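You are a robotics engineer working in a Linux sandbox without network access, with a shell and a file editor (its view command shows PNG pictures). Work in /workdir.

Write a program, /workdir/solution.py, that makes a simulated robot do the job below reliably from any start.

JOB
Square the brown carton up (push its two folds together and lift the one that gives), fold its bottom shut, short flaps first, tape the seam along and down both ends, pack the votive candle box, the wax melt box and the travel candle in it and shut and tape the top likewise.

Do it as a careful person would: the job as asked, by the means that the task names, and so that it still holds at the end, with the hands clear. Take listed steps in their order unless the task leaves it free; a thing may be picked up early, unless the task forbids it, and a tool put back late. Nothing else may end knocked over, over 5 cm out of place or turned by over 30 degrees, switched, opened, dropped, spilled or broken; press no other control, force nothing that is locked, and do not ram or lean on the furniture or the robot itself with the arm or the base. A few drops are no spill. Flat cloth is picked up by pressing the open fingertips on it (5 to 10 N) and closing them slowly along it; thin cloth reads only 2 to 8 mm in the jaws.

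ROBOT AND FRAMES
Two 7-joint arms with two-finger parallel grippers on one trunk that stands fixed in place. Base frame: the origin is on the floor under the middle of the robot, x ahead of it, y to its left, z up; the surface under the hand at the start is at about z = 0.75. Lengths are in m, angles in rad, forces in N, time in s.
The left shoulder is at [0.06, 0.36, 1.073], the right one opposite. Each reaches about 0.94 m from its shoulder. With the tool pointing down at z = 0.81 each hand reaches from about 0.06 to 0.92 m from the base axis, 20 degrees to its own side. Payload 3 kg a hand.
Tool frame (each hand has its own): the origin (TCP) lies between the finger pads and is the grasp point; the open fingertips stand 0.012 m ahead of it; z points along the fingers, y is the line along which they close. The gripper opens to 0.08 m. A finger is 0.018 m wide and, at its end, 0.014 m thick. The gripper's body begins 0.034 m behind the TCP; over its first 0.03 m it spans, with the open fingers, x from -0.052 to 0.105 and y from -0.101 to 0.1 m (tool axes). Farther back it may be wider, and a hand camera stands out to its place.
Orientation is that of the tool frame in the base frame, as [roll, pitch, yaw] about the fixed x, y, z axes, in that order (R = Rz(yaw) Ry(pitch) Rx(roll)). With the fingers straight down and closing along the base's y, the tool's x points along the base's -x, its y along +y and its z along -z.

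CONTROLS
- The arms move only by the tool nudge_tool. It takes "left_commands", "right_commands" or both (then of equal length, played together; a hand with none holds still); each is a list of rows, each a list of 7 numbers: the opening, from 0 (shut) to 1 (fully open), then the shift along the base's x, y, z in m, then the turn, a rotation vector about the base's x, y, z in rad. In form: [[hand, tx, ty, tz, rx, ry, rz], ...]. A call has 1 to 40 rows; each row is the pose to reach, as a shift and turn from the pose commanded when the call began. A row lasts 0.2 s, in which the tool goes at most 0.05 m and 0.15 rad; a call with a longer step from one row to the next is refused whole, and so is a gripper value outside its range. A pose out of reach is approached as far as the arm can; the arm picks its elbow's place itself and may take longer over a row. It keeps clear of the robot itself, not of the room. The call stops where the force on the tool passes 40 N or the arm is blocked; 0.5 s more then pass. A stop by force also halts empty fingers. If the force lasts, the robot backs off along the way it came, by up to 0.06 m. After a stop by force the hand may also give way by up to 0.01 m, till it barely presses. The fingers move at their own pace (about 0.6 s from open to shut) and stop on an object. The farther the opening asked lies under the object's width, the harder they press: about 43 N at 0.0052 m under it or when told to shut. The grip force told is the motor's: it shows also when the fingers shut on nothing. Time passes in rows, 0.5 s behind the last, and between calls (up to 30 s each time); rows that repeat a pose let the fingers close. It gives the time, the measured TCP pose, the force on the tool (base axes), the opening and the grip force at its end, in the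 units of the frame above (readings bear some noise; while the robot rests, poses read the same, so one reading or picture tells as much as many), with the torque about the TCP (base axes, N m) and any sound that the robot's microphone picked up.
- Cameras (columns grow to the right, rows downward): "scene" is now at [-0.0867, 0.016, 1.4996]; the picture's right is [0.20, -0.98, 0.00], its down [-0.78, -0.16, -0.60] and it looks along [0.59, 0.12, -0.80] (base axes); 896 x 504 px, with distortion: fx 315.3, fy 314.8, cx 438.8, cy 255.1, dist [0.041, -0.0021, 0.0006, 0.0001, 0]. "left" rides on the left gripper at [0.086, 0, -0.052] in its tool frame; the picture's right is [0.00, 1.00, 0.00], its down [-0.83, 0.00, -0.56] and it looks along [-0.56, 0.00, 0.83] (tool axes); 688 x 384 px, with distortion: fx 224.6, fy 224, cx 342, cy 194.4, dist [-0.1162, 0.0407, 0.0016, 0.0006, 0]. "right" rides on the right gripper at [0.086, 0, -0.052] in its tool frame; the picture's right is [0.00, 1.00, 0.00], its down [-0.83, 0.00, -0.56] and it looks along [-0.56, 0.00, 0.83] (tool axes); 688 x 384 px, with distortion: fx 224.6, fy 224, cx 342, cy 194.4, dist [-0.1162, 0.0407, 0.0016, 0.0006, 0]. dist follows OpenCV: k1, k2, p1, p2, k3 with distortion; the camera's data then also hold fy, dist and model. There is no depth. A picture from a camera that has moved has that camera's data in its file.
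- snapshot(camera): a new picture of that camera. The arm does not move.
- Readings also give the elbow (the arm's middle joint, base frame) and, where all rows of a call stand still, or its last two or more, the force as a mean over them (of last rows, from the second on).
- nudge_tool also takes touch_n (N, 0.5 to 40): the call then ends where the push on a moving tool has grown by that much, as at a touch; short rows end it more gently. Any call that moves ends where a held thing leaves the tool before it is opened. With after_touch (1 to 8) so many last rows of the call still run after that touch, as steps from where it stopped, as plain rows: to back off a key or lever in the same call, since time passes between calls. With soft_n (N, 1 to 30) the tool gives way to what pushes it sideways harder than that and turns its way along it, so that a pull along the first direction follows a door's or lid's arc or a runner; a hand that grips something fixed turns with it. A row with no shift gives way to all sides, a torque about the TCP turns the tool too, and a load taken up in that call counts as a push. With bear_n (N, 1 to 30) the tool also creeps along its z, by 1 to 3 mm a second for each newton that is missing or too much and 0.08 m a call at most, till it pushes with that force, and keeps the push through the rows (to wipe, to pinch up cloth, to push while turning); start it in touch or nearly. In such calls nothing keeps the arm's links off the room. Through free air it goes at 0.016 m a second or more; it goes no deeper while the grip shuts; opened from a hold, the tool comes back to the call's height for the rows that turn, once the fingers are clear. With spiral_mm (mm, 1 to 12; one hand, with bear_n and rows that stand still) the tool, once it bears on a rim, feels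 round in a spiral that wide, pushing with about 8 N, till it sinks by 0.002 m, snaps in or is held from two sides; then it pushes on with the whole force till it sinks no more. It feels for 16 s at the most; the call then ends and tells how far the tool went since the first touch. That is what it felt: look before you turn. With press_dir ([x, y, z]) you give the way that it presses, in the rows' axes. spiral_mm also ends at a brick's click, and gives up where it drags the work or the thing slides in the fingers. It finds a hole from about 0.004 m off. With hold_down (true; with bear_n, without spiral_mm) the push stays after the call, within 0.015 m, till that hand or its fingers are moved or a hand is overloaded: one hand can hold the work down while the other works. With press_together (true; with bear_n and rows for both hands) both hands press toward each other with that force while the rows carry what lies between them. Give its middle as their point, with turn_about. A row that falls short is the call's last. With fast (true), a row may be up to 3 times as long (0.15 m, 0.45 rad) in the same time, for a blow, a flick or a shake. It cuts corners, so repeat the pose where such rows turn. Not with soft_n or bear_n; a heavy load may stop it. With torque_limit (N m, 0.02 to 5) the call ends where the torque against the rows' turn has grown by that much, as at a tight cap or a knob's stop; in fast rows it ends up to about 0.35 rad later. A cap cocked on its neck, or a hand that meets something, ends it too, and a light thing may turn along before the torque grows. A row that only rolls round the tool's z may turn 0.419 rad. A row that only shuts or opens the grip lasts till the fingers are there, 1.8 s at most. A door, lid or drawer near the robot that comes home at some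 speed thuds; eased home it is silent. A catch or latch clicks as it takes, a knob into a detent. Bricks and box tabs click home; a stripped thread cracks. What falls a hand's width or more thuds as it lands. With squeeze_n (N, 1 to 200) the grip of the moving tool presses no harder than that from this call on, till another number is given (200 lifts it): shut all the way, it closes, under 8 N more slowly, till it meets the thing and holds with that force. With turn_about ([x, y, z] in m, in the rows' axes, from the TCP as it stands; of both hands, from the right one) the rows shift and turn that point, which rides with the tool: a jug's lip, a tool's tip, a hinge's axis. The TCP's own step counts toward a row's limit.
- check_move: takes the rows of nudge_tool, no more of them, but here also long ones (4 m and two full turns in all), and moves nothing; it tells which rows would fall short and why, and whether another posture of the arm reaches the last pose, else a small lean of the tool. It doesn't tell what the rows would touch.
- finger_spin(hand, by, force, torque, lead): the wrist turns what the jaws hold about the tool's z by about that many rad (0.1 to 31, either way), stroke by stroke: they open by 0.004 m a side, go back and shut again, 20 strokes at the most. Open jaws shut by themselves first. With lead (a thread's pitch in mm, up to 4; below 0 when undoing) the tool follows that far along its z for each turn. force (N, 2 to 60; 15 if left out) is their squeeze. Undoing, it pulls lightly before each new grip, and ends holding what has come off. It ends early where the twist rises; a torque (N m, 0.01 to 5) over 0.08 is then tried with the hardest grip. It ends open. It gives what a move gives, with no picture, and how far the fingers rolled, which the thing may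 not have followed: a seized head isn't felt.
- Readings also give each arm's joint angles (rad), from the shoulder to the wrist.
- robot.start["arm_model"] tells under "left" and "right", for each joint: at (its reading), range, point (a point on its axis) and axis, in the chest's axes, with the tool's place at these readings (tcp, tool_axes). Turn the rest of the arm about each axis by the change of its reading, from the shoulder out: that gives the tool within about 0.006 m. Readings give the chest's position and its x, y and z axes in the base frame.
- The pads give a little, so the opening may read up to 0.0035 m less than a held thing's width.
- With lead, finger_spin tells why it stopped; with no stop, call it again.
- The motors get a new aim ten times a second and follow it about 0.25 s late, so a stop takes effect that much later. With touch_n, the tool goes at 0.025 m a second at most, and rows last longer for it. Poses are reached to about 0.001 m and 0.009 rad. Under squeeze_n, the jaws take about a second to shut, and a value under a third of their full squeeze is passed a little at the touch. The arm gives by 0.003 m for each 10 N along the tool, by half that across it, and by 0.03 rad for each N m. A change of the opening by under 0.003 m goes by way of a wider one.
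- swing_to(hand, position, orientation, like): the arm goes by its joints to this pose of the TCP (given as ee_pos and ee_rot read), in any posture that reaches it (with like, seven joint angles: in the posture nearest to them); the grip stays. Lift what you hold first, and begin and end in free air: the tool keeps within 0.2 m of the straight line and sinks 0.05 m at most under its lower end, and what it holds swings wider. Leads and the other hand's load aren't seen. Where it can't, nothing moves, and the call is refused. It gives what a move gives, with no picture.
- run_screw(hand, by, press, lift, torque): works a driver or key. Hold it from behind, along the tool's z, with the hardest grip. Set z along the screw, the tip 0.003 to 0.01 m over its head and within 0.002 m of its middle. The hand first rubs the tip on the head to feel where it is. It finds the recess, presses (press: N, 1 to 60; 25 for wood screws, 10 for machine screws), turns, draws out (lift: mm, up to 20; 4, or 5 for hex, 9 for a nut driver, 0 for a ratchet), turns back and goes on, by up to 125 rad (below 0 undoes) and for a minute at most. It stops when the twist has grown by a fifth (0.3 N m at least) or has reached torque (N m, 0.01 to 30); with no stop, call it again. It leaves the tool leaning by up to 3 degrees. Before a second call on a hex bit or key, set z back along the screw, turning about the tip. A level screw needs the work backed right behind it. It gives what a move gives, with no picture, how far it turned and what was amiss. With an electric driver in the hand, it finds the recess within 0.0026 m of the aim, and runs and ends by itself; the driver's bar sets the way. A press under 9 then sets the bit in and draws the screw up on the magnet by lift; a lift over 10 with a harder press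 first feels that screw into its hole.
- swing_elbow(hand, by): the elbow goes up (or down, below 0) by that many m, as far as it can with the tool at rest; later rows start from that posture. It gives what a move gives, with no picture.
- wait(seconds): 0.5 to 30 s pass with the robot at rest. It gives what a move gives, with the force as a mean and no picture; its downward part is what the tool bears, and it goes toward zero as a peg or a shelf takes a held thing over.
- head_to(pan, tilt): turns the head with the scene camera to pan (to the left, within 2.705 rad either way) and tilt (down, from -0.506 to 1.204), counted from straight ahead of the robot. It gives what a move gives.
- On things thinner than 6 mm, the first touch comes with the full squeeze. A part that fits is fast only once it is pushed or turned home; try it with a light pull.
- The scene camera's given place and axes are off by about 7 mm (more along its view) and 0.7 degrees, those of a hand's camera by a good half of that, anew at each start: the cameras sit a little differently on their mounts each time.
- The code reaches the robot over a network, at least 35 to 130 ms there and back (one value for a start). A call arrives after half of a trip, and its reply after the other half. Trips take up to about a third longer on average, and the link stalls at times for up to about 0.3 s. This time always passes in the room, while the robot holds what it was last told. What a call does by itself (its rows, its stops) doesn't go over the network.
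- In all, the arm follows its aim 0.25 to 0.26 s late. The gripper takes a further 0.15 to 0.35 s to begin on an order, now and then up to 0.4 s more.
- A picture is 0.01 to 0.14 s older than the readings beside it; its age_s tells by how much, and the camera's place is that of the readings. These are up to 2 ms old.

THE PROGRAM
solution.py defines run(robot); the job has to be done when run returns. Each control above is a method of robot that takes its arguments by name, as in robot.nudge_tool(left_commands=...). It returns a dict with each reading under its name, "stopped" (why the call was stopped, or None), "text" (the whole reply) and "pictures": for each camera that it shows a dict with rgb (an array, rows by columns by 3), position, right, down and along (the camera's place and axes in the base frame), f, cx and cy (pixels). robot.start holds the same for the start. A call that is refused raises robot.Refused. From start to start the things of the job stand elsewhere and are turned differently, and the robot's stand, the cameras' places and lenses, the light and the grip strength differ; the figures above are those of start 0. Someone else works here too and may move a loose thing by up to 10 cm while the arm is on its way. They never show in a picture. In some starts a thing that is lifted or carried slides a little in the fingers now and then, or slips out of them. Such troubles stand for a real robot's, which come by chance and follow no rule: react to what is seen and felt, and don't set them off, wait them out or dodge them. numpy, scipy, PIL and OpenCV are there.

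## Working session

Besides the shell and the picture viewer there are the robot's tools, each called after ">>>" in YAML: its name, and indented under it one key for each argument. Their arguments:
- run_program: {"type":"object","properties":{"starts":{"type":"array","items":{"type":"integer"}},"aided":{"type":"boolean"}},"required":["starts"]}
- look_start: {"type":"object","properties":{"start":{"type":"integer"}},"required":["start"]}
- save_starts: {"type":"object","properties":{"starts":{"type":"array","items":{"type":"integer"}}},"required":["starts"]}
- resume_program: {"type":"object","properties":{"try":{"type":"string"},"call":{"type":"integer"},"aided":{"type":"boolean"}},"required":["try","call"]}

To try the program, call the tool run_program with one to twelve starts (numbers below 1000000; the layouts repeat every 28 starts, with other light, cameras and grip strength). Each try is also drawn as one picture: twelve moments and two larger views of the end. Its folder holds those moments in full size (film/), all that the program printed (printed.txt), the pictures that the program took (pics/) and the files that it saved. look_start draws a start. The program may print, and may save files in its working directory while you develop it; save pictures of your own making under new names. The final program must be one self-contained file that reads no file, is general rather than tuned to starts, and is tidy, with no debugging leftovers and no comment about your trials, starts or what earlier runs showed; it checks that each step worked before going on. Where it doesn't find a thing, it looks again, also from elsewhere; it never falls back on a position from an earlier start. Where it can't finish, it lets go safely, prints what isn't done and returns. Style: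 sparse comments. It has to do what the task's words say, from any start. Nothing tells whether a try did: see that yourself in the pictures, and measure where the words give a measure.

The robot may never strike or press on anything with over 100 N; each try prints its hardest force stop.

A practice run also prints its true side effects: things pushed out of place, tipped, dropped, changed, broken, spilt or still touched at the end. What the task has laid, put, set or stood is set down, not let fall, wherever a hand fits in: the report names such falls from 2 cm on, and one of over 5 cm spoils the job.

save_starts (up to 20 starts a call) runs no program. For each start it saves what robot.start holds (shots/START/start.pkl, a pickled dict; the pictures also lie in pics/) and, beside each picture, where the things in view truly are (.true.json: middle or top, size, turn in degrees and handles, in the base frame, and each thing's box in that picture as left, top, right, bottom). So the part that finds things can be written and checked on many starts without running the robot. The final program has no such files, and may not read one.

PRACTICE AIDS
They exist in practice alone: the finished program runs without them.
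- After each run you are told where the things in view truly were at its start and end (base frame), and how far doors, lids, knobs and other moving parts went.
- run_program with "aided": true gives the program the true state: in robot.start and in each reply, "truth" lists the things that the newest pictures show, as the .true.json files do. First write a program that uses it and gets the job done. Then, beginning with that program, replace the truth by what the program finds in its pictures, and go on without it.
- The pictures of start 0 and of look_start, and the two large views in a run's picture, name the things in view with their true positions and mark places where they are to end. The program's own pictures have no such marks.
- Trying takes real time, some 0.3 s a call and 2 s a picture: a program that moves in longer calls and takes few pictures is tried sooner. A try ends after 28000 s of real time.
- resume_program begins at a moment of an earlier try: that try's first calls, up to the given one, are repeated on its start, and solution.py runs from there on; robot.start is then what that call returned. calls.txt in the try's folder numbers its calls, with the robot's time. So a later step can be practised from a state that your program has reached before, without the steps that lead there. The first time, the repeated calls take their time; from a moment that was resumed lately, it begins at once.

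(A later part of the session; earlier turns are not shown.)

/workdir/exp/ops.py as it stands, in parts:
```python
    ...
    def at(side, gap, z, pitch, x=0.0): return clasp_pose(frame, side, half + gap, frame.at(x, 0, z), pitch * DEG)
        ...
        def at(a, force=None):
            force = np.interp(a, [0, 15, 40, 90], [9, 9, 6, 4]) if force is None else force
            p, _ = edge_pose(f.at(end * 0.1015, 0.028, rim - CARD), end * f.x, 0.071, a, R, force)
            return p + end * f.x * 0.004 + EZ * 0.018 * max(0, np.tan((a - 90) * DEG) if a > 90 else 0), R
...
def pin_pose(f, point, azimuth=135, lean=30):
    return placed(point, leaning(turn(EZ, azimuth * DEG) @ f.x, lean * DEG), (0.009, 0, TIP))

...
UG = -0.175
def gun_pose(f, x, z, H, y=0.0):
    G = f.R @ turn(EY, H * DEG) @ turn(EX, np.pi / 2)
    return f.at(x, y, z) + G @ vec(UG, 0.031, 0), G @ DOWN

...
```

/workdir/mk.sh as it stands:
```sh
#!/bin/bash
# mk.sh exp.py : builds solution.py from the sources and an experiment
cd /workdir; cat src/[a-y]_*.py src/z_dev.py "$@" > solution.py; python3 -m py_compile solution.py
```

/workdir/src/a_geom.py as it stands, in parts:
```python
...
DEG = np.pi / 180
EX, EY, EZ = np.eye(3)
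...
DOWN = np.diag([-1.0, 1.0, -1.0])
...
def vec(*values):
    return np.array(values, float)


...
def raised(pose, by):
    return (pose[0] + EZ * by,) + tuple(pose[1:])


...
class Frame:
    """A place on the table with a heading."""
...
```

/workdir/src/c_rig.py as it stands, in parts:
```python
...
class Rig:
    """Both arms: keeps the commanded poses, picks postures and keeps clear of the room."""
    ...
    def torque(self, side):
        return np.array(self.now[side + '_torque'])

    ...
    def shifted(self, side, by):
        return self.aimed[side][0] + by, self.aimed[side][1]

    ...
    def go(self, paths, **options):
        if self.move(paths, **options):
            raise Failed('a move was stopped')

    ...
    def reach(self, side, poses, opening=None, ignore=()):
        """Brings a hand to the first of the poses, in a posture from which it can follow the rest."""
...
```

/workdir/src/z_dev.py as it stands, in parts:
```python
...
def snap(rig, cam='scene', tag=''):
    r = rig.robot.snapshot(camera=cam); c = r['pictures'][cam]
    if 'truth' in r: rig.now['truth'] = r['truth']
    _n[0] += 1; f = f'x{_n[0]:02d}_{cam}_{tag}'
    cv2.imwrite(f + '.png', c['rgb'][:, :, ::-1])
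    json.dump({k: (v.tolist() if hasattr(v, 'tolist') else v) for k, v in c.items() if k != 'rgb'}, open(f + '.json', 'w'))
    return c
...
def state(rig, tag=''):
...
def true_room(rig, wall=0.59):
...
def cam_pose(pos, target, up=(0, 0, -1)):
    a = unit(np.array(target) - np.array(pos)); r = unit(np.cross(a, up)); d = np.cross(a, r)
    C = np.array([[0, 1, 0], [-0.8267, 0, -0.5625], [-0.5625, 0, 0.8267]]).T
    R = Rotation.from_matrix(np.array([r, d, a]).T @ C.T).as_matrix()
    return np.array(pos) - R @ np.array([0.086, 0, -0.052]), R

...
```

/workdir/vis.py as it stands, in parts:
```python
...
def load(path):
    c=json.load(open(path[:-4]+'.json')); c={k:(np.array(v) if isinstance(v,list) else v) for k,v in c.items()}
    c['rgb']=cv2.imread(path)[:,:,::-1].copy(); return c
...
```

>>> resume_program:
  try: "037_start37"
  call: 94
  aided: true

```text
start 37: the program ran to its end; ended at 250 s after 28 calls; force stops 0; side effects: pa carton back bottom is still touched; pa carton front bottom is still touched; pa gun is still touched; picture: runs/038_start37/film.png
truly, at the start (base frame, m): brown carton middle [0.44, 0.16, 0.752], turned -90.0 degrees; votive candle box middle [0.43, 0.395, 0.77], turned 58.0 degrees; brown carton inside top [0.398, 0.16, 0.823], turned -90.0 degrees; wax melt box middle [0.338, 0.453, 0.764], turned 93.0 degrees; travel candle middle [0.626, 0.402, 0.77], turned 110.0 degrees; brown carton back wall middle [0.44, 0.02, 0.761], turned to 178.0 degrees (shut 90.0, open 0.0); brown carton back top flap middle [0.524, 0.02, 0.761], turned to 0.0 degrees (shut 90.0, open 0.0); brown carton front top flap middle [0.524, 0.16, 0.752], turned to 0.0 degrees (shut 90.0, open 0.0); brown carton left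 wall middle [0.44, 0.19, 0.758], turned to 2.0 degrees (shut 90.0, open 0.0); brown carton left top flap middle [0.52, 0.19, 0.758], turned to 0.0 degrees (shut 90.0, open 0.0); brown carton back bottom flap middle [0.356, 0.02, 0.761], turned to 0.0 degrees (shut 90.0, open 0.0); brown carton front bottom flap middle [0.356, 0.16, 0.752], turned to 0.0 degrees (shut 90.0, open 0.0); brown carton left bottom flap middle [0.36, 0.19, 0.758], turned to 0.0 degrees (shut 90.0, open 0.0); carton leaflet middle [0.769, 0.09, 0.883], turned -90.0 degrees; red tape gun middle [0.459, -0.213, 0.779], turned 5.0 degrees
truly, at the end (base frame, m): brown carton middle [0.443, 0.154, 0.869], turned -180.0 degrees; votive candle box middle [0.43, 0.395, 0.77], turned 58.0 degrees; brown carton inside top [0.444, 0.082, 0.911], turned -180.0 degrees; wax melt box middle [0.338, 0.453, 0.764], turned 93.0 degrees; travel candle middle [0.626, 0.402, 0.77], turned 110.0 degrees; brown carton right bottom flap middle [0.374, 0.08, 0.913], turned to 90.0 degrees (shut 90.0, open 0.0); red tape gun middle [0.476, 0.082, 1.077], turned 6.0 degrees; brown carton back bottom flap middle [0.437, 0.046, 0.917], turned to 90.3 degrees (shut 90.0, open 0.0); brown carton front bottom flap middle [0.443, 0.118, 0.917], turned to 90.3 degrees (shut 90.0, open 0.0); brown carton right wall middle [0.339, 0.081, 0.869], turned to 87.2 degrees (shut 90.0, open 0.0); brown carton back wall middle [0.438, 0.01, 0.869], turned to 92.8 degrees (shut 90.0, open 0.0); brown carton right top flap middle [0.339, 0.081, 0.789], turned to -0.0 degrees (shut 90.0, open 0.0); carton leaflet middle [0.769, 0.09, 0.883], turned -90.0 degrees
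truly, parts that move: brown carton back wall turns from 90 (shut) to 0 (open) degrees: 178 at the start, 92.1 to 178 on the way, 92.8 at the end; brown carton back top flap turns from 90 (shut) to 0 (open) degrees: 0 at the start, -0.6 to 1.2 on the way, -0.1 at the end; brown carton front top flap turns from 90 (shut) to 0 (open) degrees: 0 at the start, 0 to 2.5 on the way, 1.8 at the end; brown carton left wall turns from 90 (shut) to 0 (open) degrees: 2 at the start, 2 to 87.9 on the way, 87.2 at the end; brown carton left top flap turns from 90 (shut) to 0 (open) degrees: 0 at the start, 0 to 0 on the way, 0 at the end; brown carton back bottom flap turns from 90 (shut) to 0 (open) degrees: 0 at the start, -0.7 to 90.4 on the way, 90.3 at the end; brown carton front bottom flap turns from 90 (shut) to 0 (open) degrees: 0 at the start, 0 to 90.3 on the way, 90.3 at the end; brown carton left bottom flap turns from 90 (shut) to 0 (open) degrees: 0 at the start, 0 to 91.6 on the way, 90 at the end
grasp [ 0.4298 -0.2325  0.779 ] 5.0
  swing right 0.02 
gun 0.022 213 L -1,0,16 R -1,0,-4 Bf90 Bk90 sq87
 222 L -2,0,18 R 0,0,-5 Bf90 Bk90 sq87
[-0.02  0.    0.01]
 223 L -1,-1,19 R 0,0,-5 Bf90 Bk90 sq87
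x 0.12 [ 0.    0.03 -0.04] 225 L -1,-1,17 R -1,0,-4 Bf90 Bk90 sq87
x 0.117 [ 0.   -0.05  0.  ] 226 L 0,0,17 R 1,0,-4 Bf90 Bk90 sq87
x 0.114 [ 0.04 -0.44 -0.06] 227 L -2,0,17 R 2,-1,-4 Bf90 Bk90 sq87
x 0.112 [ 0.   -0.57 -0.04] 228 L -1,0,16 R 4,0,-3 Bf90 Bk90 sq87
  TEXT ['heard: rip']
z 0.125 [-0.02 -0.66 -0.03] 229 L -2,0,17 R 4,0,-5 Bf90 Bk90 sq87
  TEXT ['heard: rip']
z 0.14 [ 0.01 -0.68 -0.05] 231 L 0,-1,18 R 4,1,-4 Bf90 Bk90 sq87
  TEXT ['heard: rip']
z 0.155 [ 0.09 -0.63 -0.12] 233 L -2,0,17 R 4,0,-4 Bf90 Bk90 sq87
z 0.167 [ 0.03 -0.3  -0.05] 234 L -1,-1,17 R 4,0,-3 Bf90 Bk90 sq87
  TEXT ['heard: rip']
a 30 [ 0.02  0.1  -0.03] 237 L -1,0,18 R 0,0,-4 Bf90 Bk90 sq87
a 60 [-0.02  0.11 -0.02] 240 L 0,-1,16 R 0,0,-5 Bf90 Bk90 sq87
a 90 [0.   0.14 0.02] 243 L -1,-1,18 R 1,0,-4 Bf90 Bk90 sq87
x 0.08 [0.01 0.12 0.03] 244 L -1,0,16 R 0,0,-4 Bf90 Bk90 sq87
x 0.05 [-0.02  0.12  0.01] 246 L 0,0,18 R 0,0,-4 Bf90 Bk90 sq87
x 0.02 [0.01 0.09 0.  ] 248 L 0,-1,17 R 0,0,-4 Bf90 Bk90 sq87
  TEXT ['heard: snap']
x 0.0 [-0.05  0.11  0.01] 249 L -1,-1,17 R 0,0,-4 Bf90 Bk90 sq87
```

```bash
cd /workdir && python3 - <<'EOF'
import cv2, numpy as np
d='runs/038_start37/'
a=cv2.imread(d+'x03_scene_.png')[100:340,400:640]; a=cv2.resize(a,None,fx=2.4,fy=2.4,interpolation=cv2.INTER_CUBIC)[:384*3//2]
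l=cv2.imread(d+'x04_left_.png'); r=cv2.imread(d+'x05_right_.png')
im=np.zeros((768,576+688,3),np.uint8); im[:576,:576]=a; im[:384,576:]=l; im[384:,576:]=r
cv2.imwrite('v/a.png',(255*(im/255.)**0.7).astype(np.uint8))
EOF
```

```text
(no output)
```

View /workdir/v/a.png

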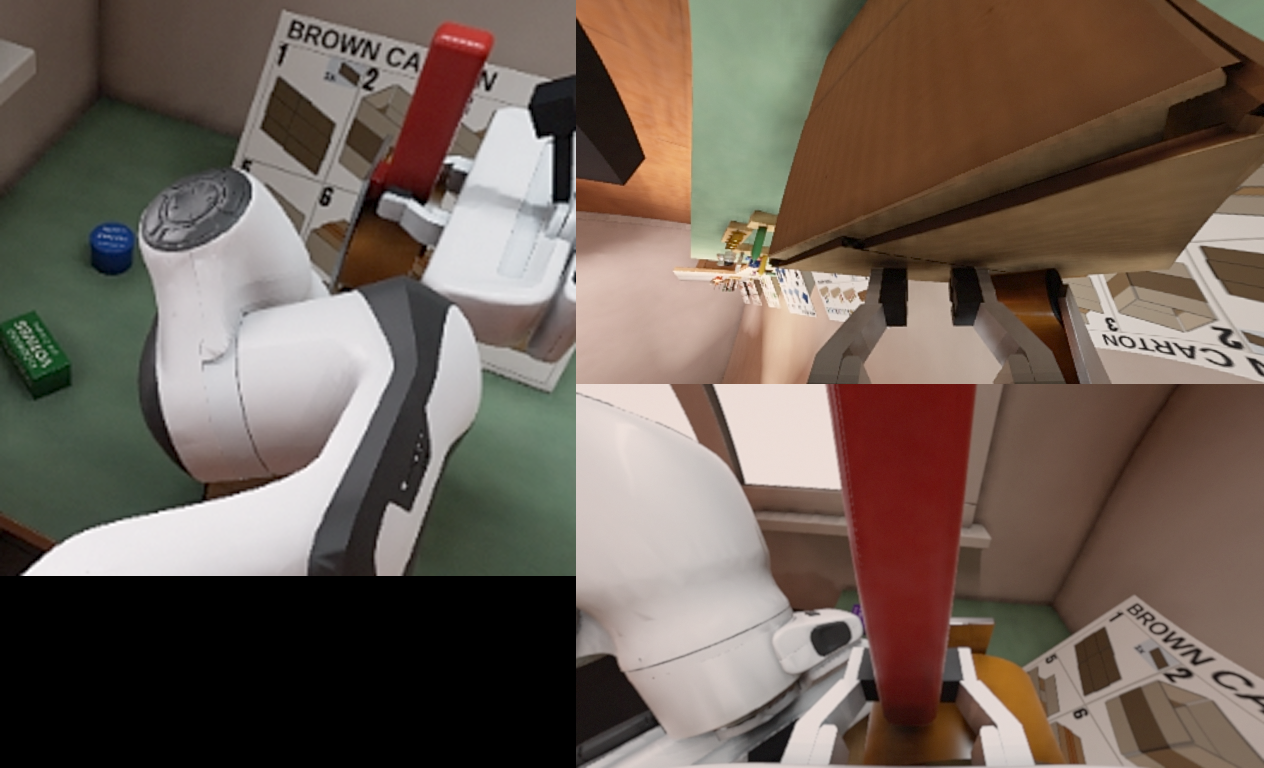

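```bash
cd /workdir && python3 - <<'EOF'
import json
for t in json.load(open('shots/9/pics/000_scene.true.json'))['things']:
    if 'gun' in t['name']: print(t)
EOF
cat > exp/e7.py <<'EOF'
def run(robot):
    rig = Rig(robot); g = Frame(0.440, 0.082, 0.3 * DEG); snap(rig); true_room(rig); rig.room.pop('red tape gun', 0); rig.grip['right'] = 0
    def st(tag): state(rig, f'{tag} {rig.torque("right")[1]}')
    rig.go({'right': [gun_pose(g, 0.13, 0.115, 100)]}, step=0.02)
    rig.go({'right': [gun_pose(g, 0.117, 0.115, 100)]}, step=0.005)
    rig.go({'right': [gun_pose(g, 0.111, 0.115, 100)]}, step=0.002); st('wall')
    rig.go({'right': [gun_pose(g, 0.111, 0.162, 100)]}, step=0.005); st('up')
    for a in (30, 60, 90):
        rig.go({'right': [gun_pose(g, 0.1015 + 0.0095 * np.cos(a * DEG), 0.162 + 0.0115 * np.sin(a * DEG), 100 - a / 6)]}, step=0.002); st(f'a {a}')
    for x in (0.08, 0.0):
        rig.go({'right': [gun_pose(g, x, 0.1735, 85)]}, step=0.005); st(f'x {x}')
    rig.go({'left': [rig.shifted('left', EZ * 0.03)]}, step=0.005); st('left up')
    side = pin_pose(g, g.at(0.03, 0.06, 0.169), 90, 45)
    rig.go({'left': [rig.shifted('left', vec(-0.02, 0.1, 0.02))]})
    rig.reach('left', [raised(side, 0.03), side], 0.9)
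    snap(rig)
    rig.go({'left': [raised(side, 0.003)]}, step=0.01); rig.go({'left': [raised(side, -0.003)]}, step=0.002); st('pinned')
    for x, H in ((-0.05, 65), (-0.1015, 40)):
        rig.go({'right': [gun_pose(g, x, 0.1735, H)]}, step=0.005); st(f'x {x}')
    snap(rig)
EOF
./mk.sh exp/ops.py exp/e7.py; grep -n snapshot runs/038_start37/calls.txt | tail -5
```

```text
{'name': 'red tape gun', 'centre': [0.459, -0.213, 0.779], 'size': [0.307, 0.125, 0.058], 'yaw': 5.0, 'tilt': 0, 'foot_top_z': [0.75, 0.808], 'handles': [[0.367, -0.238, 0.779]], 'box': [613, 275, 683, 410]}
95:95 198.2 s snapshot
103:103 221.6 s snapshot
120:120 249.5 s snapshot
121:121 249.7 s snapshot
122:122 249.8 s snapshot
```

```bash
cd /workdir && sed -i 's/0\.1735/0.1745/g; s/0.162 + 0.0115/0.163 + 0.0115/' exp/e7.py && ./mk.sh exp/ops.py exp/e7.py
```

```text
(no output)
```

>>> resume_program:
  try: "038_start37"
  call: 102
  aided: true

```text
start 37: the program ran to its end; ended at 262 s after 19 calls; force stops 0; side effects: pa carton front bottom is still touched; pa gun is still touched; picture: runs/039_start37/film.png
truly, at the start (base frame, m): brown carton middle [0.44, 0.16, 0.752], turned -90.0 degrees; votive candle box middle [0.43, 0.395, 0.77], turned 58.0 degrees; brown carton inside top [0.398, 0.16, 0.823], turned -90.0 degrees; wax melt box middle [0.338, 0.453, 0.764], turned 93.0 degrees; travel candle middle [0.626, 0.402, 0.77], turned 110.0 degrees; brown carton back wall middle [0.44, 0.02, 0.761], turned to 178.0 degrees (shut 90.0, open 0.0); brown carton back top flap middle [0.524, 0.02, 0.761], turned to 0.0 degrees (shut 90.0, open 0.0); brown carton front top flap middle [0.524, 0.16, 0.752], turned to 0.0 degrees (shut 90.0,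 open 0.0); brown carton left wall middle [0.44, 0.19, 0.758], turned to 2.0 degrees (shut 90.0, open 0.0); brown carton left top flap middle [0.52, 0.19, 0.758], turned to 0.0 degrees (shut 90.0, open 0.0); brown carton back bottom flap middle [0.356, 0.02, 0.761], turned to 0.0 degrees (shut 90.0, open 0.0); brown carton front bottom flap middle [0.356, 0.16, 0.752], turned to 0.0 degrees (shut 90.0, open 0.0); brown carton left bottom flap middle [0.36, 0.19, 0.758], turned to 0.0 degrees (shut 90.0, open 0.0); carton leaflet middle [0.769, 0.09, 0.883], turned -90.0 degrees; red tape gun middle [0.459, -0.213, 0.779], turned 5.0 degrees
truly, at the end (base frame, m): brown carton middle [0.443, 0.154, 0.869], turned -180.0 degrees; brown carton inside top [0.444, 0.083, 0.911], turned -180.0 degrees; wax melt box middle [0.338, 0.453, 0.764], turned 93.0 degrees; brown carton front bottom flap middle [0.444, 0.119, 0.917], turned to 90.3 degrees (shut 90.0, open 0.0); red tape gun middle [0.257, 0.081, 1.057], turned 0.0 degrees; brown carton back bottom flap middle [0.438, 0.046, 0.917], turned to 90.3 degrees (shut 90.0, open 0.0); brown carton right bottom flap middle [0.374, 0.081, 0.913], turned to 90.0 degrees (shut 90.0, open 0.0); brown carton front top flap middle [0.443, 0.153, 0.785], turned to 2.2 degrees (shut 90.0, open 0.0); brown carton back wall middle [0.438, 0.011, 0.869], turned to 92.8 degrees (shut 90.0, open 0.0); brown carton right wall middle [0.339, 0.082, 0.869], turned to 87.2 degrees (shut 90.0, open 0.0); brown carton right top flap middle [0.339, 0.082, 0.789], turned to -0.0 degrees (shut 90.0, open 0.0); carton leaflet middle [0.769, 0.09, 0.883], turned -90.0 degrees
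truly, parts that move: brown carton back wall turns from 90 (shut) to 0 (open) degrees: 178 at the start, 92.7 to 178 on the way, 92.8 at the end; brown carton back top flap turns from 90 (shut) to 0 (open) degrees: 0 at the start, -0.6 to 0.1 on the way, -0.6 at the end; brown carton front top flap turns from 90 (shut) to 0 (open) degrees: 0 at the start, 0 to 2.2 on the way, 2.2 at the end; brown carton left wall turns from 90 (shut) to 0 (open) degrees: 2 at the start, 2 to 87.3 on the way, 87.2 at the end; brown carton left top flap turns from 90 (shut) to 0 (open) degrees: 0 at the start, 0 to 0 on the way, 0 at the end; brown carton back bottom flap turns from 90 (shut) to 0 (open) degrees: 0 at the start, 0 to 90.3 on the way, 90.3 at the end; brown carton front bottom flap turns from 90 (shut) to 0 (open) degrees: 0 at the start, 0 to 90.3 on the way, 90.3 at the end; brown carton left bottom flap turns from 90 (shut) to 0 (open) degrees: 0 at the start, 0 to 0 on the way, 0 at the end
wall -0.95 226 L -1,0,16 R 6,0,-4 Bf90 Bk90 Br90 in[0.444,0.081,0.911]-180.0 sq87
  TEXT ['heard: rip, rip']
up -0.86 229 L -2,-1,17 R 6,0,-5 Bf90 Bk90 Br90 in[0.444,0.082,0.911]-180.0 sq87
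  TEXT ['heard: rip']
a 30 -0.43 232 L -1,1,17 R 3,-1,-2 Bf90 Bk90 Br90 in[0.444,0.082,0.911]-180.0 sq87
a 60 -0.43 234 L 0,0,17 R 3,-1,-1 Bf90 Bk90 Br90 in[0.444,0.082,0.911]-180.0 sq87
a 90 0.14 237 L -2,0,17 R 0,0,2 Bf90 Bk90 Br90 in[0.444,0.082,0.911]-180.0 sq87
  TEXT ['heard: rip']
x 0.08 0.06 239 L -1,2,17 R 1,-1,3 Bf90 Bk90 Br90 in[0.444,0.082,0.911]-180.0 sq87
  TEXT ['heard: rip, rip, rip']
x 0.0 0.05 243 L -1,0,16 R 1,0,5 Bf90 Bk90 Br90 in[0.444,0.082,0.911]-180.0 sq87
left up 0.14 245 L 0,0,1 R 0,1,5 Bf90 Bk90 Br90 in[0.444,0.082,0.911]-180.0 sq87
  AUDIT 245 left limit 0.04 agility 0.35 []
pinned 0.16 250 L -6,-1,28 R 0,2,4 Bf90 Bk90 Br90 in[0.444,0.082,0.911]-180.0 sq87
  TEXT ['heard: rip, rip, rip']
x -0.05 -0.38 256 L -6,0,28 R 1,0,6 Bf90 Bk90 Br90 in[0.444,0.082,0.911]-180.0 sq87
  TEXT ['heard: rip, rip']
x -0.1015 -0.28 262 L -3,0,29 R -2,0,2 Bf90 Bk90 Br90 in[0.444,0.083,0.911]-180.0 sq87
```

```bash
cd /workdir && python3 - <<'EOF'
s = open('exp/ops.py').read()
s = s.replace("G @ vec(UG, 0.031, 0), G @ DOWN", "G @ vec(UG + du, 0.031, 0), G @ DOWN").replace("def gun_pose(f, x, z, H, y=0.0):", "def gun_pose(f, x, z, H, y=0.0, du=0.0035):")
open('exp/ops.py','w').write(s)
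EOF
cat > exp/e8.py <<'EOF'
def run(robot):
    rig = Rig(robot); g = Frame(0.440, 0.082, 0.3 * DEG); snap(rig); true_room(rig); rig.room.pop('red tape gun', 0); rig.grip['right'] = 0
    rig.aimed['right'] = gun_pose(g, -0.1015, 0.1745, 40, du=0)
    rig.aimed['left'] = raised(rig.aimed['left'], -0.006)
    rig.go({'left': [rig.shifted('left', EZ * 0.003)]})
    def st(tag): state(rig, f'{tag} {rig.torque("right")[1]}')
    for a in (30, 60, 90):
        rig.go({'right': [gun_pose(g, -0.1005 - 0.0125 * np.sin(a * DEG), 0.166 + 0.0125 * np.cos(a * DEG), 40 - a / 9)]}, step=0.002); st(f'a {a}')
    rig.go({'right': [gun_pose(g, -0.113, 0.118, 30)]}, step=0.005); st('down')
    for H in (36, 42, 46, 50, 54, 58, 62):
        ext = max(0.0125, -0.0075 * np.cos(H * DEG) + 0.024 * np.sin(H * DEG))
        rig.go({'right': [gun_pose(g, -0.1005 - ext, 0.118, H)]}, step=0.005); st(f'H {H}')
        if 'heard' in rig.now['text'] and 'rip' not in rig.now['text']: break
    rig.go({'right': [gun_pose(g, -0.135, 0.118, H)]}, step=0.005); st('off')
    rig.go({'right': [gun_pose(g, -0.15, 0.22, H), gun_pose(g, -0.05, 0.25, 70, -0.25)]}); st('away')
    rig.go({'left': [rig.shifted('left', EZ * 0.1)]}); st('left up')
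    rig.reach('left', [cam_pose(g.at(-0.2, 0.08, 0.3), g.at(-0.04, 0, 0.15))]); snap(rig, 'left'); snap(rig)
    rig.reach('left', [cam_pose(g.at(0.17, 0.12, 0.3), g.at(0.06, 0, 0.14), (0, 0, -1))]); snap(rig, 'left'); st('end')
    for t in rig.now['truth']:
        if 'tape' in t['name']: print(t)
EOF
./mk.sh exp/ops.py exp/e8.py; tail -2 runs/039_start37/calls.txt
```

```text
120 261.5 s nudge_tool
121 261.6 s snapshot
```

>>> resume_program:
  try: "039_start37"
  call: 120
  aided: true

```text
start 37: the program ran to its end; ended at 294 s after 21 calls; force stops 0; side effects: pa gun is still touched; picture: runs/040_start37/film.png
truly, at the start (base frame, m): brown carton middle [0.44, 0.16, 0.752], turned -90.0 degrees; votive candle box middle [0.43, 0.395, 0.77], turned 58.0 degrees; brown carton inside top [0.398, 0.16, 0.823], turned -90.0 degrees; wax melt box middle [0.338, 0.453, 0.764], turned 93.0 degrees; travel candle middle [0.626, 0.402, 0.77], turned 110.0 degrees; brown carton back wall middle [0.44, 0.02, 0.761], turned to 178.0 degrees (shut 90.0, open 0.0); brown carton back top flap middle [0.524, 0.02, 0.761], turned to 0.0 degrees (shut 90.0, open 0.0); brown carton front top flap middle [0.524, 0.16, 0.752], turned to 0.0 degrees (shut 90.0, open 0.0); brown carton left wall middle [0.44, 0.19, 0.758], turned to 2.0 degrees (shut 90.0, open 0.0); brown carton left top flap middle [0.52, 0.19, 0.758], turned to 0.0 degrees (shut 90.0, open 0.0); brown carton back bottom flap middle [0.356, 0.02, 0.761], turned to 0.0 degrees (shut 90.0, open 0.0); brown carton front bottom flap middle [0.356, 0.16, 0.752], turned to 0.0 degrees (shut 90.0, open 0.0); brown carton left bottom flap middle [0.36, 0.19, 0.758], turned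 to 0.0 degrees (shut 90.0, open 0.0); carton leaflet middle [0.769, 0.09, 0.883], turned -90.0 degrees; red tape gun middle [0.459, -0.213, 0.779], turned 5.0 degrees
truly, at the end (base frame, m): brown carton middle [0.444, 0.155, 0.869], turned -179.0 degrees; votive candle box middle [0.43, 0.395, 0.77], turned 58.0 degrees; brown carton inside top [0.445, 0.083, 0.911], turned -179.0 degrees; wax melt box middle [0.338, 0.453, 0.764], turned 93.0 degrees; red tape gun middle [0.388, -0.17, 1.15], turned -3.0 degrees; brown carton left bottom flap middle [0.508, 0.086, 0.913], turned to 89.9 degrees (shut 90.0, open 0.0); brown carton front bottom flap middle [0.445, 0.12, 0.917], turned to 90.3 degrees (shut 90.0, open 0.0); brown carton left wall middle [0.544, 0.085, 0.869], turned to 87.2 degrees (shut 90.0, open 0.0); brown carton back bottom flap middle [0.439, 0.047, 0.917], turned to 90.1 degrees (shut 90.0, open 0.0); brown carton right bottom flap middle [0.376, 0.081, 0.913], turned to 90.0 degrees (shut 90.0, open 0.0); brown carton back wall middle [0.439, 0.012, 0.869], turned to 92.8 degrees (shut 90.0, open 0.0); brown carton left top flap middle [0.544, 0.085, 0.789], turned to 0.0 degrees (shut 90.0, open 0.0); brown carton front top flap middle [0.444, 0.154, 0.785], turned to 1.7 degrees (shut 90.0, open 0.0); brown carton right wall middle [0.34, 0.082, 0.869], turned to 87.2 degrees (shut 90.0, open 0.0); brown carton back top flap middle [0.439, 0.012, 0.785], turned to 0.5 degrees (shut 90.0, open 0.0); carton leaflet middle [0.769, 0.09, 0.883], turned -90.0 degrees
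truly, parts that move: brown carton back wall turns from 90 (shut) to 0 (open) degrees: 178 at the start, 92.7 to 178 on the way, 92.8 at the end; brown carton back top flap turns from 90 (shut) to 0 (open) degrees: 0 at the start, -0.8 to 0.5 on the way, 0.5 at the end; brown carton front top flap turns from 90 (shut) to 0 (open) degrees: 0 at the start, 0 to 2.9 on the way, 1.7 at the end; brown carton left wall turns from 90 (shut) to 0 (open) degrees: 2 at the start, 2 to 87.2 on the way, 87.2 at the end; brown carton left top flap turns from 90 (shut) to 0 (open) degrees: 0 at the start, 0 to 0 on the way, 0 at the end; brown carton back bottom flap turns from 90 (shut) to 0 (open) degrees: 0 at the start, 0 to 90.3 on the way, 90.1 at the end; brown carton front bottom flap turns from 90 (shut) to 0 (open) degrees: 0 at the start, 0 to 90.3 on the way, 90.3 at the end; brown carton left bottom flap turns from 90 (shut) to 0 (open) degrees: 0 at the start, 0 to 90 on the way, 89.9 at the end
a 30 0.24 264 L -5,-1,22 R 0,0,-3 Bf90 Bk90 Bl90 Br90 in[0.444,0.083,0.911]-180.0 sq87
a 60 0.25 267 L -4,0,22 R 0,1,-4 Bf90 Bk90 Bl90 Br90 in[0.444,0.083,0.911]-180.0 sq87
a 90 0.25 270 L -4,-1,22 R 0,0,-5 Bf90 Bk90 Bl90 Br90 in[0.444,0.083,0.911]-180.0 sq87
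  TEXT ['heard: rip']
down 0.2 272 L -1,0,21 R 0,0,-4 Bf90 Bk90 Bl90 Br90 in[0.446,0.083,0.911]-179.0 sq87
H 36 0.23 274 L -1,0,22 R 0,0,-4 Bf90 Bk90 Bl90 Br90 in[0.446,0.083,0.911]-179.0 sq87
H 42 0.23 275 L -1,0,22 R 0,0,-2 Bf90 Bk90 Bl90 Br90 in[0.446,0.083,0.911]-179.0 sq87
H 46 0.2 276 L -1,1,21 R 0,0,-4 Bf90 Bk90 Bl90 Br90 in[0.446,0.083,0.911]-179.0 sq87
H 50 0.18 278 L -2,0,21 R 0,1,-4 Bf90 Bk90 Bl90 Br90 in[0.446,0.083,0.911]-179.0 sq87
H 54 0.22 279 L -1,1,22 R -1,0,-4 Bf90 Bk90 Bl90 Br90 in[0.446,0.083,0.911]-179.0 sq87
  TEXT ['heard: snap']
H 58 0.21 280 L 0,0,21 R 0,0,-5 Bf90 Bk90 Bl90 Br90 in[0.446,0.083,0.911]-179.0 sq87
H 62 0.18 281 L 0,-1,21 R 0,0,-4 Bf90 Bk90 Bl90 Br90 in[0.446,0.083,0.911]-179.0 sq87
off 0.22 283 L -1,0,21 R 0,-1,-4 Bf90 Bk90 Bl90 Br90 in[0.446,0.083,0.911]-179.0 sq87
away 0.12 286 L -2,1,22 R 0,-1,-4 Bf90 Bk90 Bl90 Br90 in[0.446,0.083,0.911]-179.0 sq87
left up 0.14 287 L 0,0,0 R 0,0,-4 Bf90 Bk90 Bl90 Br90 in[0.445,0.083,0.911]-179.0 sq87
end 0.13 294 L 0,0,-1 R 2,0,-4 Bf90 Bk90 Bl90 Br90 in[0.445,0.083,0.911]-179.0 sq87
{'name': 'red tape gun', 'centre': [0.388, -0.17, 1.15], 'size': [0.307, 0.125, 0.058], 'yaw': -3.0, 'tilt': 89, 'foot_top_z': [0.984, 1.316], 'handles': [[0.34, -0.168, 1.232]]}
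```

```bash
cd /workdir && python3 - <<'EOF'
import cv2, numpy as np
d='runs/040_start37/'
a=cv2.imread(d+'x03_scene_.png')[130:370,420:660]; a=cv2.resize(a,None,fx=2.4,fy=2.4,interpolation=cv2.INTER_CUBIC)
l=cv2.imread(d+'x02_left_.png'); r=cv2.imread(d+'x04_left_.png')
im=np.zeros((768,576+688,3),np.uint8); im[:576,:576]=a; im[:384,576:]=l; im[384:,576:]=r
cv2.imwrite('v/a.png',(255*(im/255.)**0.7).astype(np.uint8))
EOF
```

```text
(no output)
```

View /workdir/v/a.png

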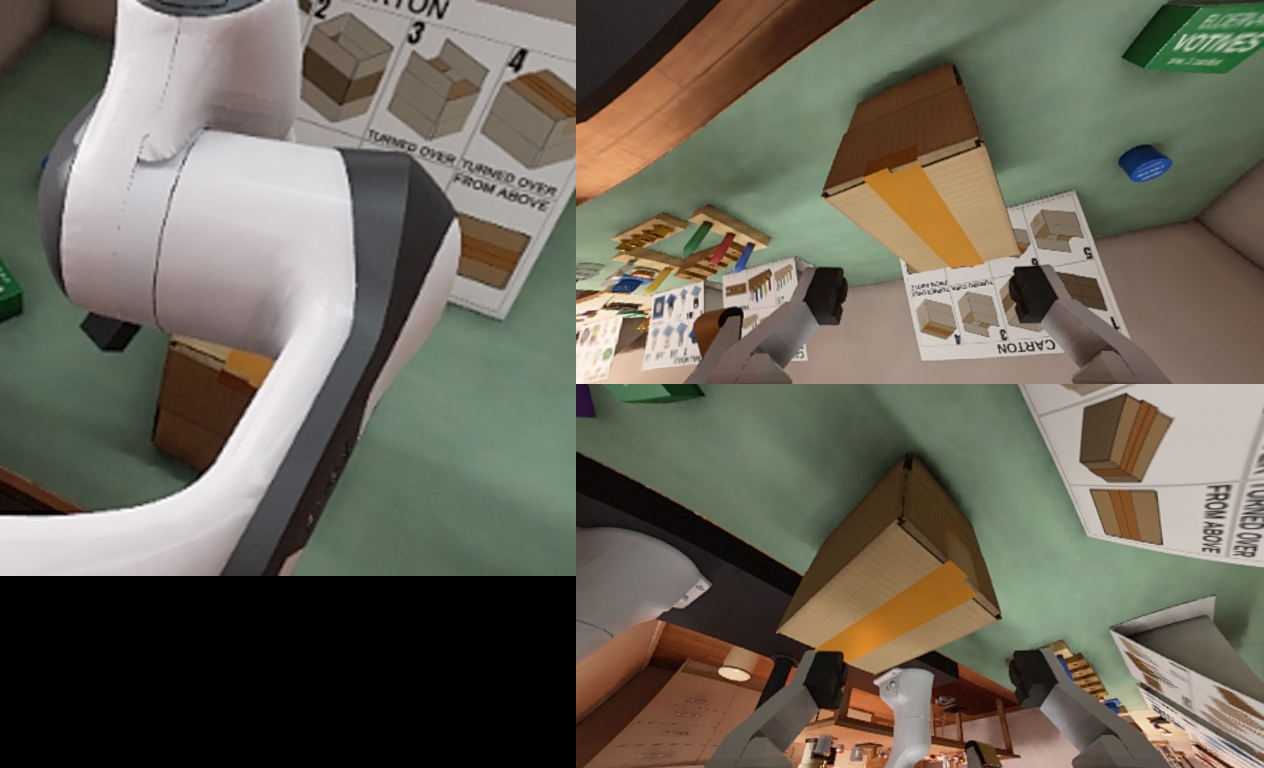

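```bash
cd /workdir && cat vis.py | head -50; cat > unfold.py <<'EOF'
import sys, json, cv2, numpy as np
def load(f):
    c = json.load(open(f[:-4] + '.json')); c['bgr'] = cv2.imread(f); return c
def proj(c, P):
    d = P - np.array(c['position']); x, y, z = d @ c['right'], d @ c['down'], d @ c['along']
    x, y = x / z, y / z; k1, k2, p1, p2, k3 = c['dist']; r2 = x * x + y * y; k = 1 + k1 * r2 + k2 * r2 ** 2
    return (c['f'] * (x * k + 2 * p1 * x * y + p2 * (r2 + 2 * x * x)) + c['cx']).astype('f4'), (c['fy'] * (y * k + p1 * (r2 + 2 * y * y) + 2 * p2 * x * y) + c['cy']).astype('f4')
def unfold(f, cx, cy, yaw, top):
    c = load(f); s, t = np.meshgrid(np.arange(-0.21, 0.21, 0.0005), np.arange(0.085, -0.085, -0.0005))
    x = np.clip(s, -0.1035, 0.1035); z = top - (np.abs(s) - np.abs(x)); a = np.radians(yaw)
    P = np.stack([cx + x * np.cos(a) - t * np.sin(a), cy + x * np.sin(a) + t * np.cos(a), z], -1)
    im = cv2.remap(c['bgr'], *proj(c, P), cv2.INTER_CUBIC); im = (255 * (im / 255.) ** 0.6).astype('u1')
    for k in range(-10, 11):
        for e in (-1, 1):
            if k >= 0: u = int((e * (0.1035 + k * 0.01) + 0.21) / 0.0005); im[:8 if k % 5 else 20, u] = 255
    return im
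if __name__ == '__main__':
    cv2.imwrite('/workdir/v/a.png', np.vstack([unfold(f, *map(float, sys.argv[1:5])) for f in sys.argv[5:]]))
EOF
python3 unfold.py 0.442 0.083 0.9 0.919 runs/040_start37/x02_left_.png runs/040_start37/x04_left_.png
```

```text
import json, cv2, numpy as np
def load(path):
    c=json.load(open(path[:-4]+'.json')); c={k:(np.array(v) if isinstance(v,list) else v) for k,v in c.items()}
    c['rgb']=cv2.imread(path)[:,:,::-1].copy(); return c
def project(c,P):
    P=np.asarray(P,float); d=P-c['position']
    z=d@c['along']; x=d@c['right']/z; y=d@c['down']/z
    k1,k2,p1,p2,k3=c['dist']; r=x*x+y*y; s=1+k1*r+k2*r*r+k3*r**3
    u=x*s+2*p1*x*y+p2*(r+2*x*x); v=y*s+p1*(r+2*y*y)+2*p2*x*y
    out=np.stack([c['f']*u+c['cx'],c['fy']*v+c['cy']],-1)
    out[(z<0.01)|(r>6)]=-1e4
    return out
def rays(c,uv):
    K=np.array([[c['f'],0,c['cx']],[0,c['fy'],c['cy']],[0,0,1.]])
    n=cv2.undistortPointsIter(np.asarray(uv,np.float64).reshape(-1,1,2),K,np.array(c['dist'],float),None,None,(3,50,1e-7)).reshape(-1,2)
    d=n[:,:1]*c['right']+n[:,1:]*c['down']+c['along']
    return d/np.linalg.norm(d,axis=1,keepdims=True)
def onz(c,uv,z):
    d=rays(c,uv); return c['position']+d*((z-c['position'][2])/d[:,2:])
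def plane(c,o,a,b,ra,rb,res):
    A=np.arange(ra[0],ra[1],res); B=np.arange(rb[0],rb[1],res)
    P=np.asarray(o)+A[None,:,None]*np.asarray(a)+B[:,None,None]*np.asarray(b)
    m=project(c,P).astype(np.float32)
    return cv2.remap(c['rgb'],m[...,0],m[...,1],cv2.INTER_CUBIC)
def top(c,z,xr,yr,res,grid=None):
    im=plane(c,[xr[1],yr[1],z],[0,-1,0],[-1,0,0],(0,yr[1]-yr[0]),(0,xr[1]-xr[0]),res)[:,:,::-1].copy()
    if grid:
        ov=im.copy()
        for x in np.arange(np.ceil(xr[0]/grid)*grid,xr[1],grid):
            r=int(round((xr[1]-x)/res)); cv2.line(ov,(0,r),(im.shape[1],r),(255,255,255),1); cv2.putText(im,f'{x:.2f}',(0,r),0,0.35,(0,255,255),1); cv2.putText(ov,f'{x:.2f}',(0,r),0,0.35,(0,255,255),1)
        for y in np.arange(np.ceil(yr[0]/grid)*grid,yr[1],grid):
            r=int(round((yr[1]-y)/res)); cv2.line(ov,(r,0),(r,im.shape[0]),(255,255,255),1); cv2.putText(im,f'{y:.2f}',(r,im.shape[0]-3),0,0.35,(0,255,255),1); cv2.putText(ov,f'{y:.2f}',(r,im.shape[0]-3),0,0.35,(0,255,255),1)
        im=cv2.addWeighted(im,0.75,ov,0.25,0)
    return im
def tri(obs):
    A=np.zeros((3,3));b=np.zeros(3)
    for c,uv in obs:
        d=rays(c,[uv])[0]; M=np.eye(3)-np.outer(d,d); A+=M; b+=M@c['position']
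    return np.linalg.solve(A,b)
```

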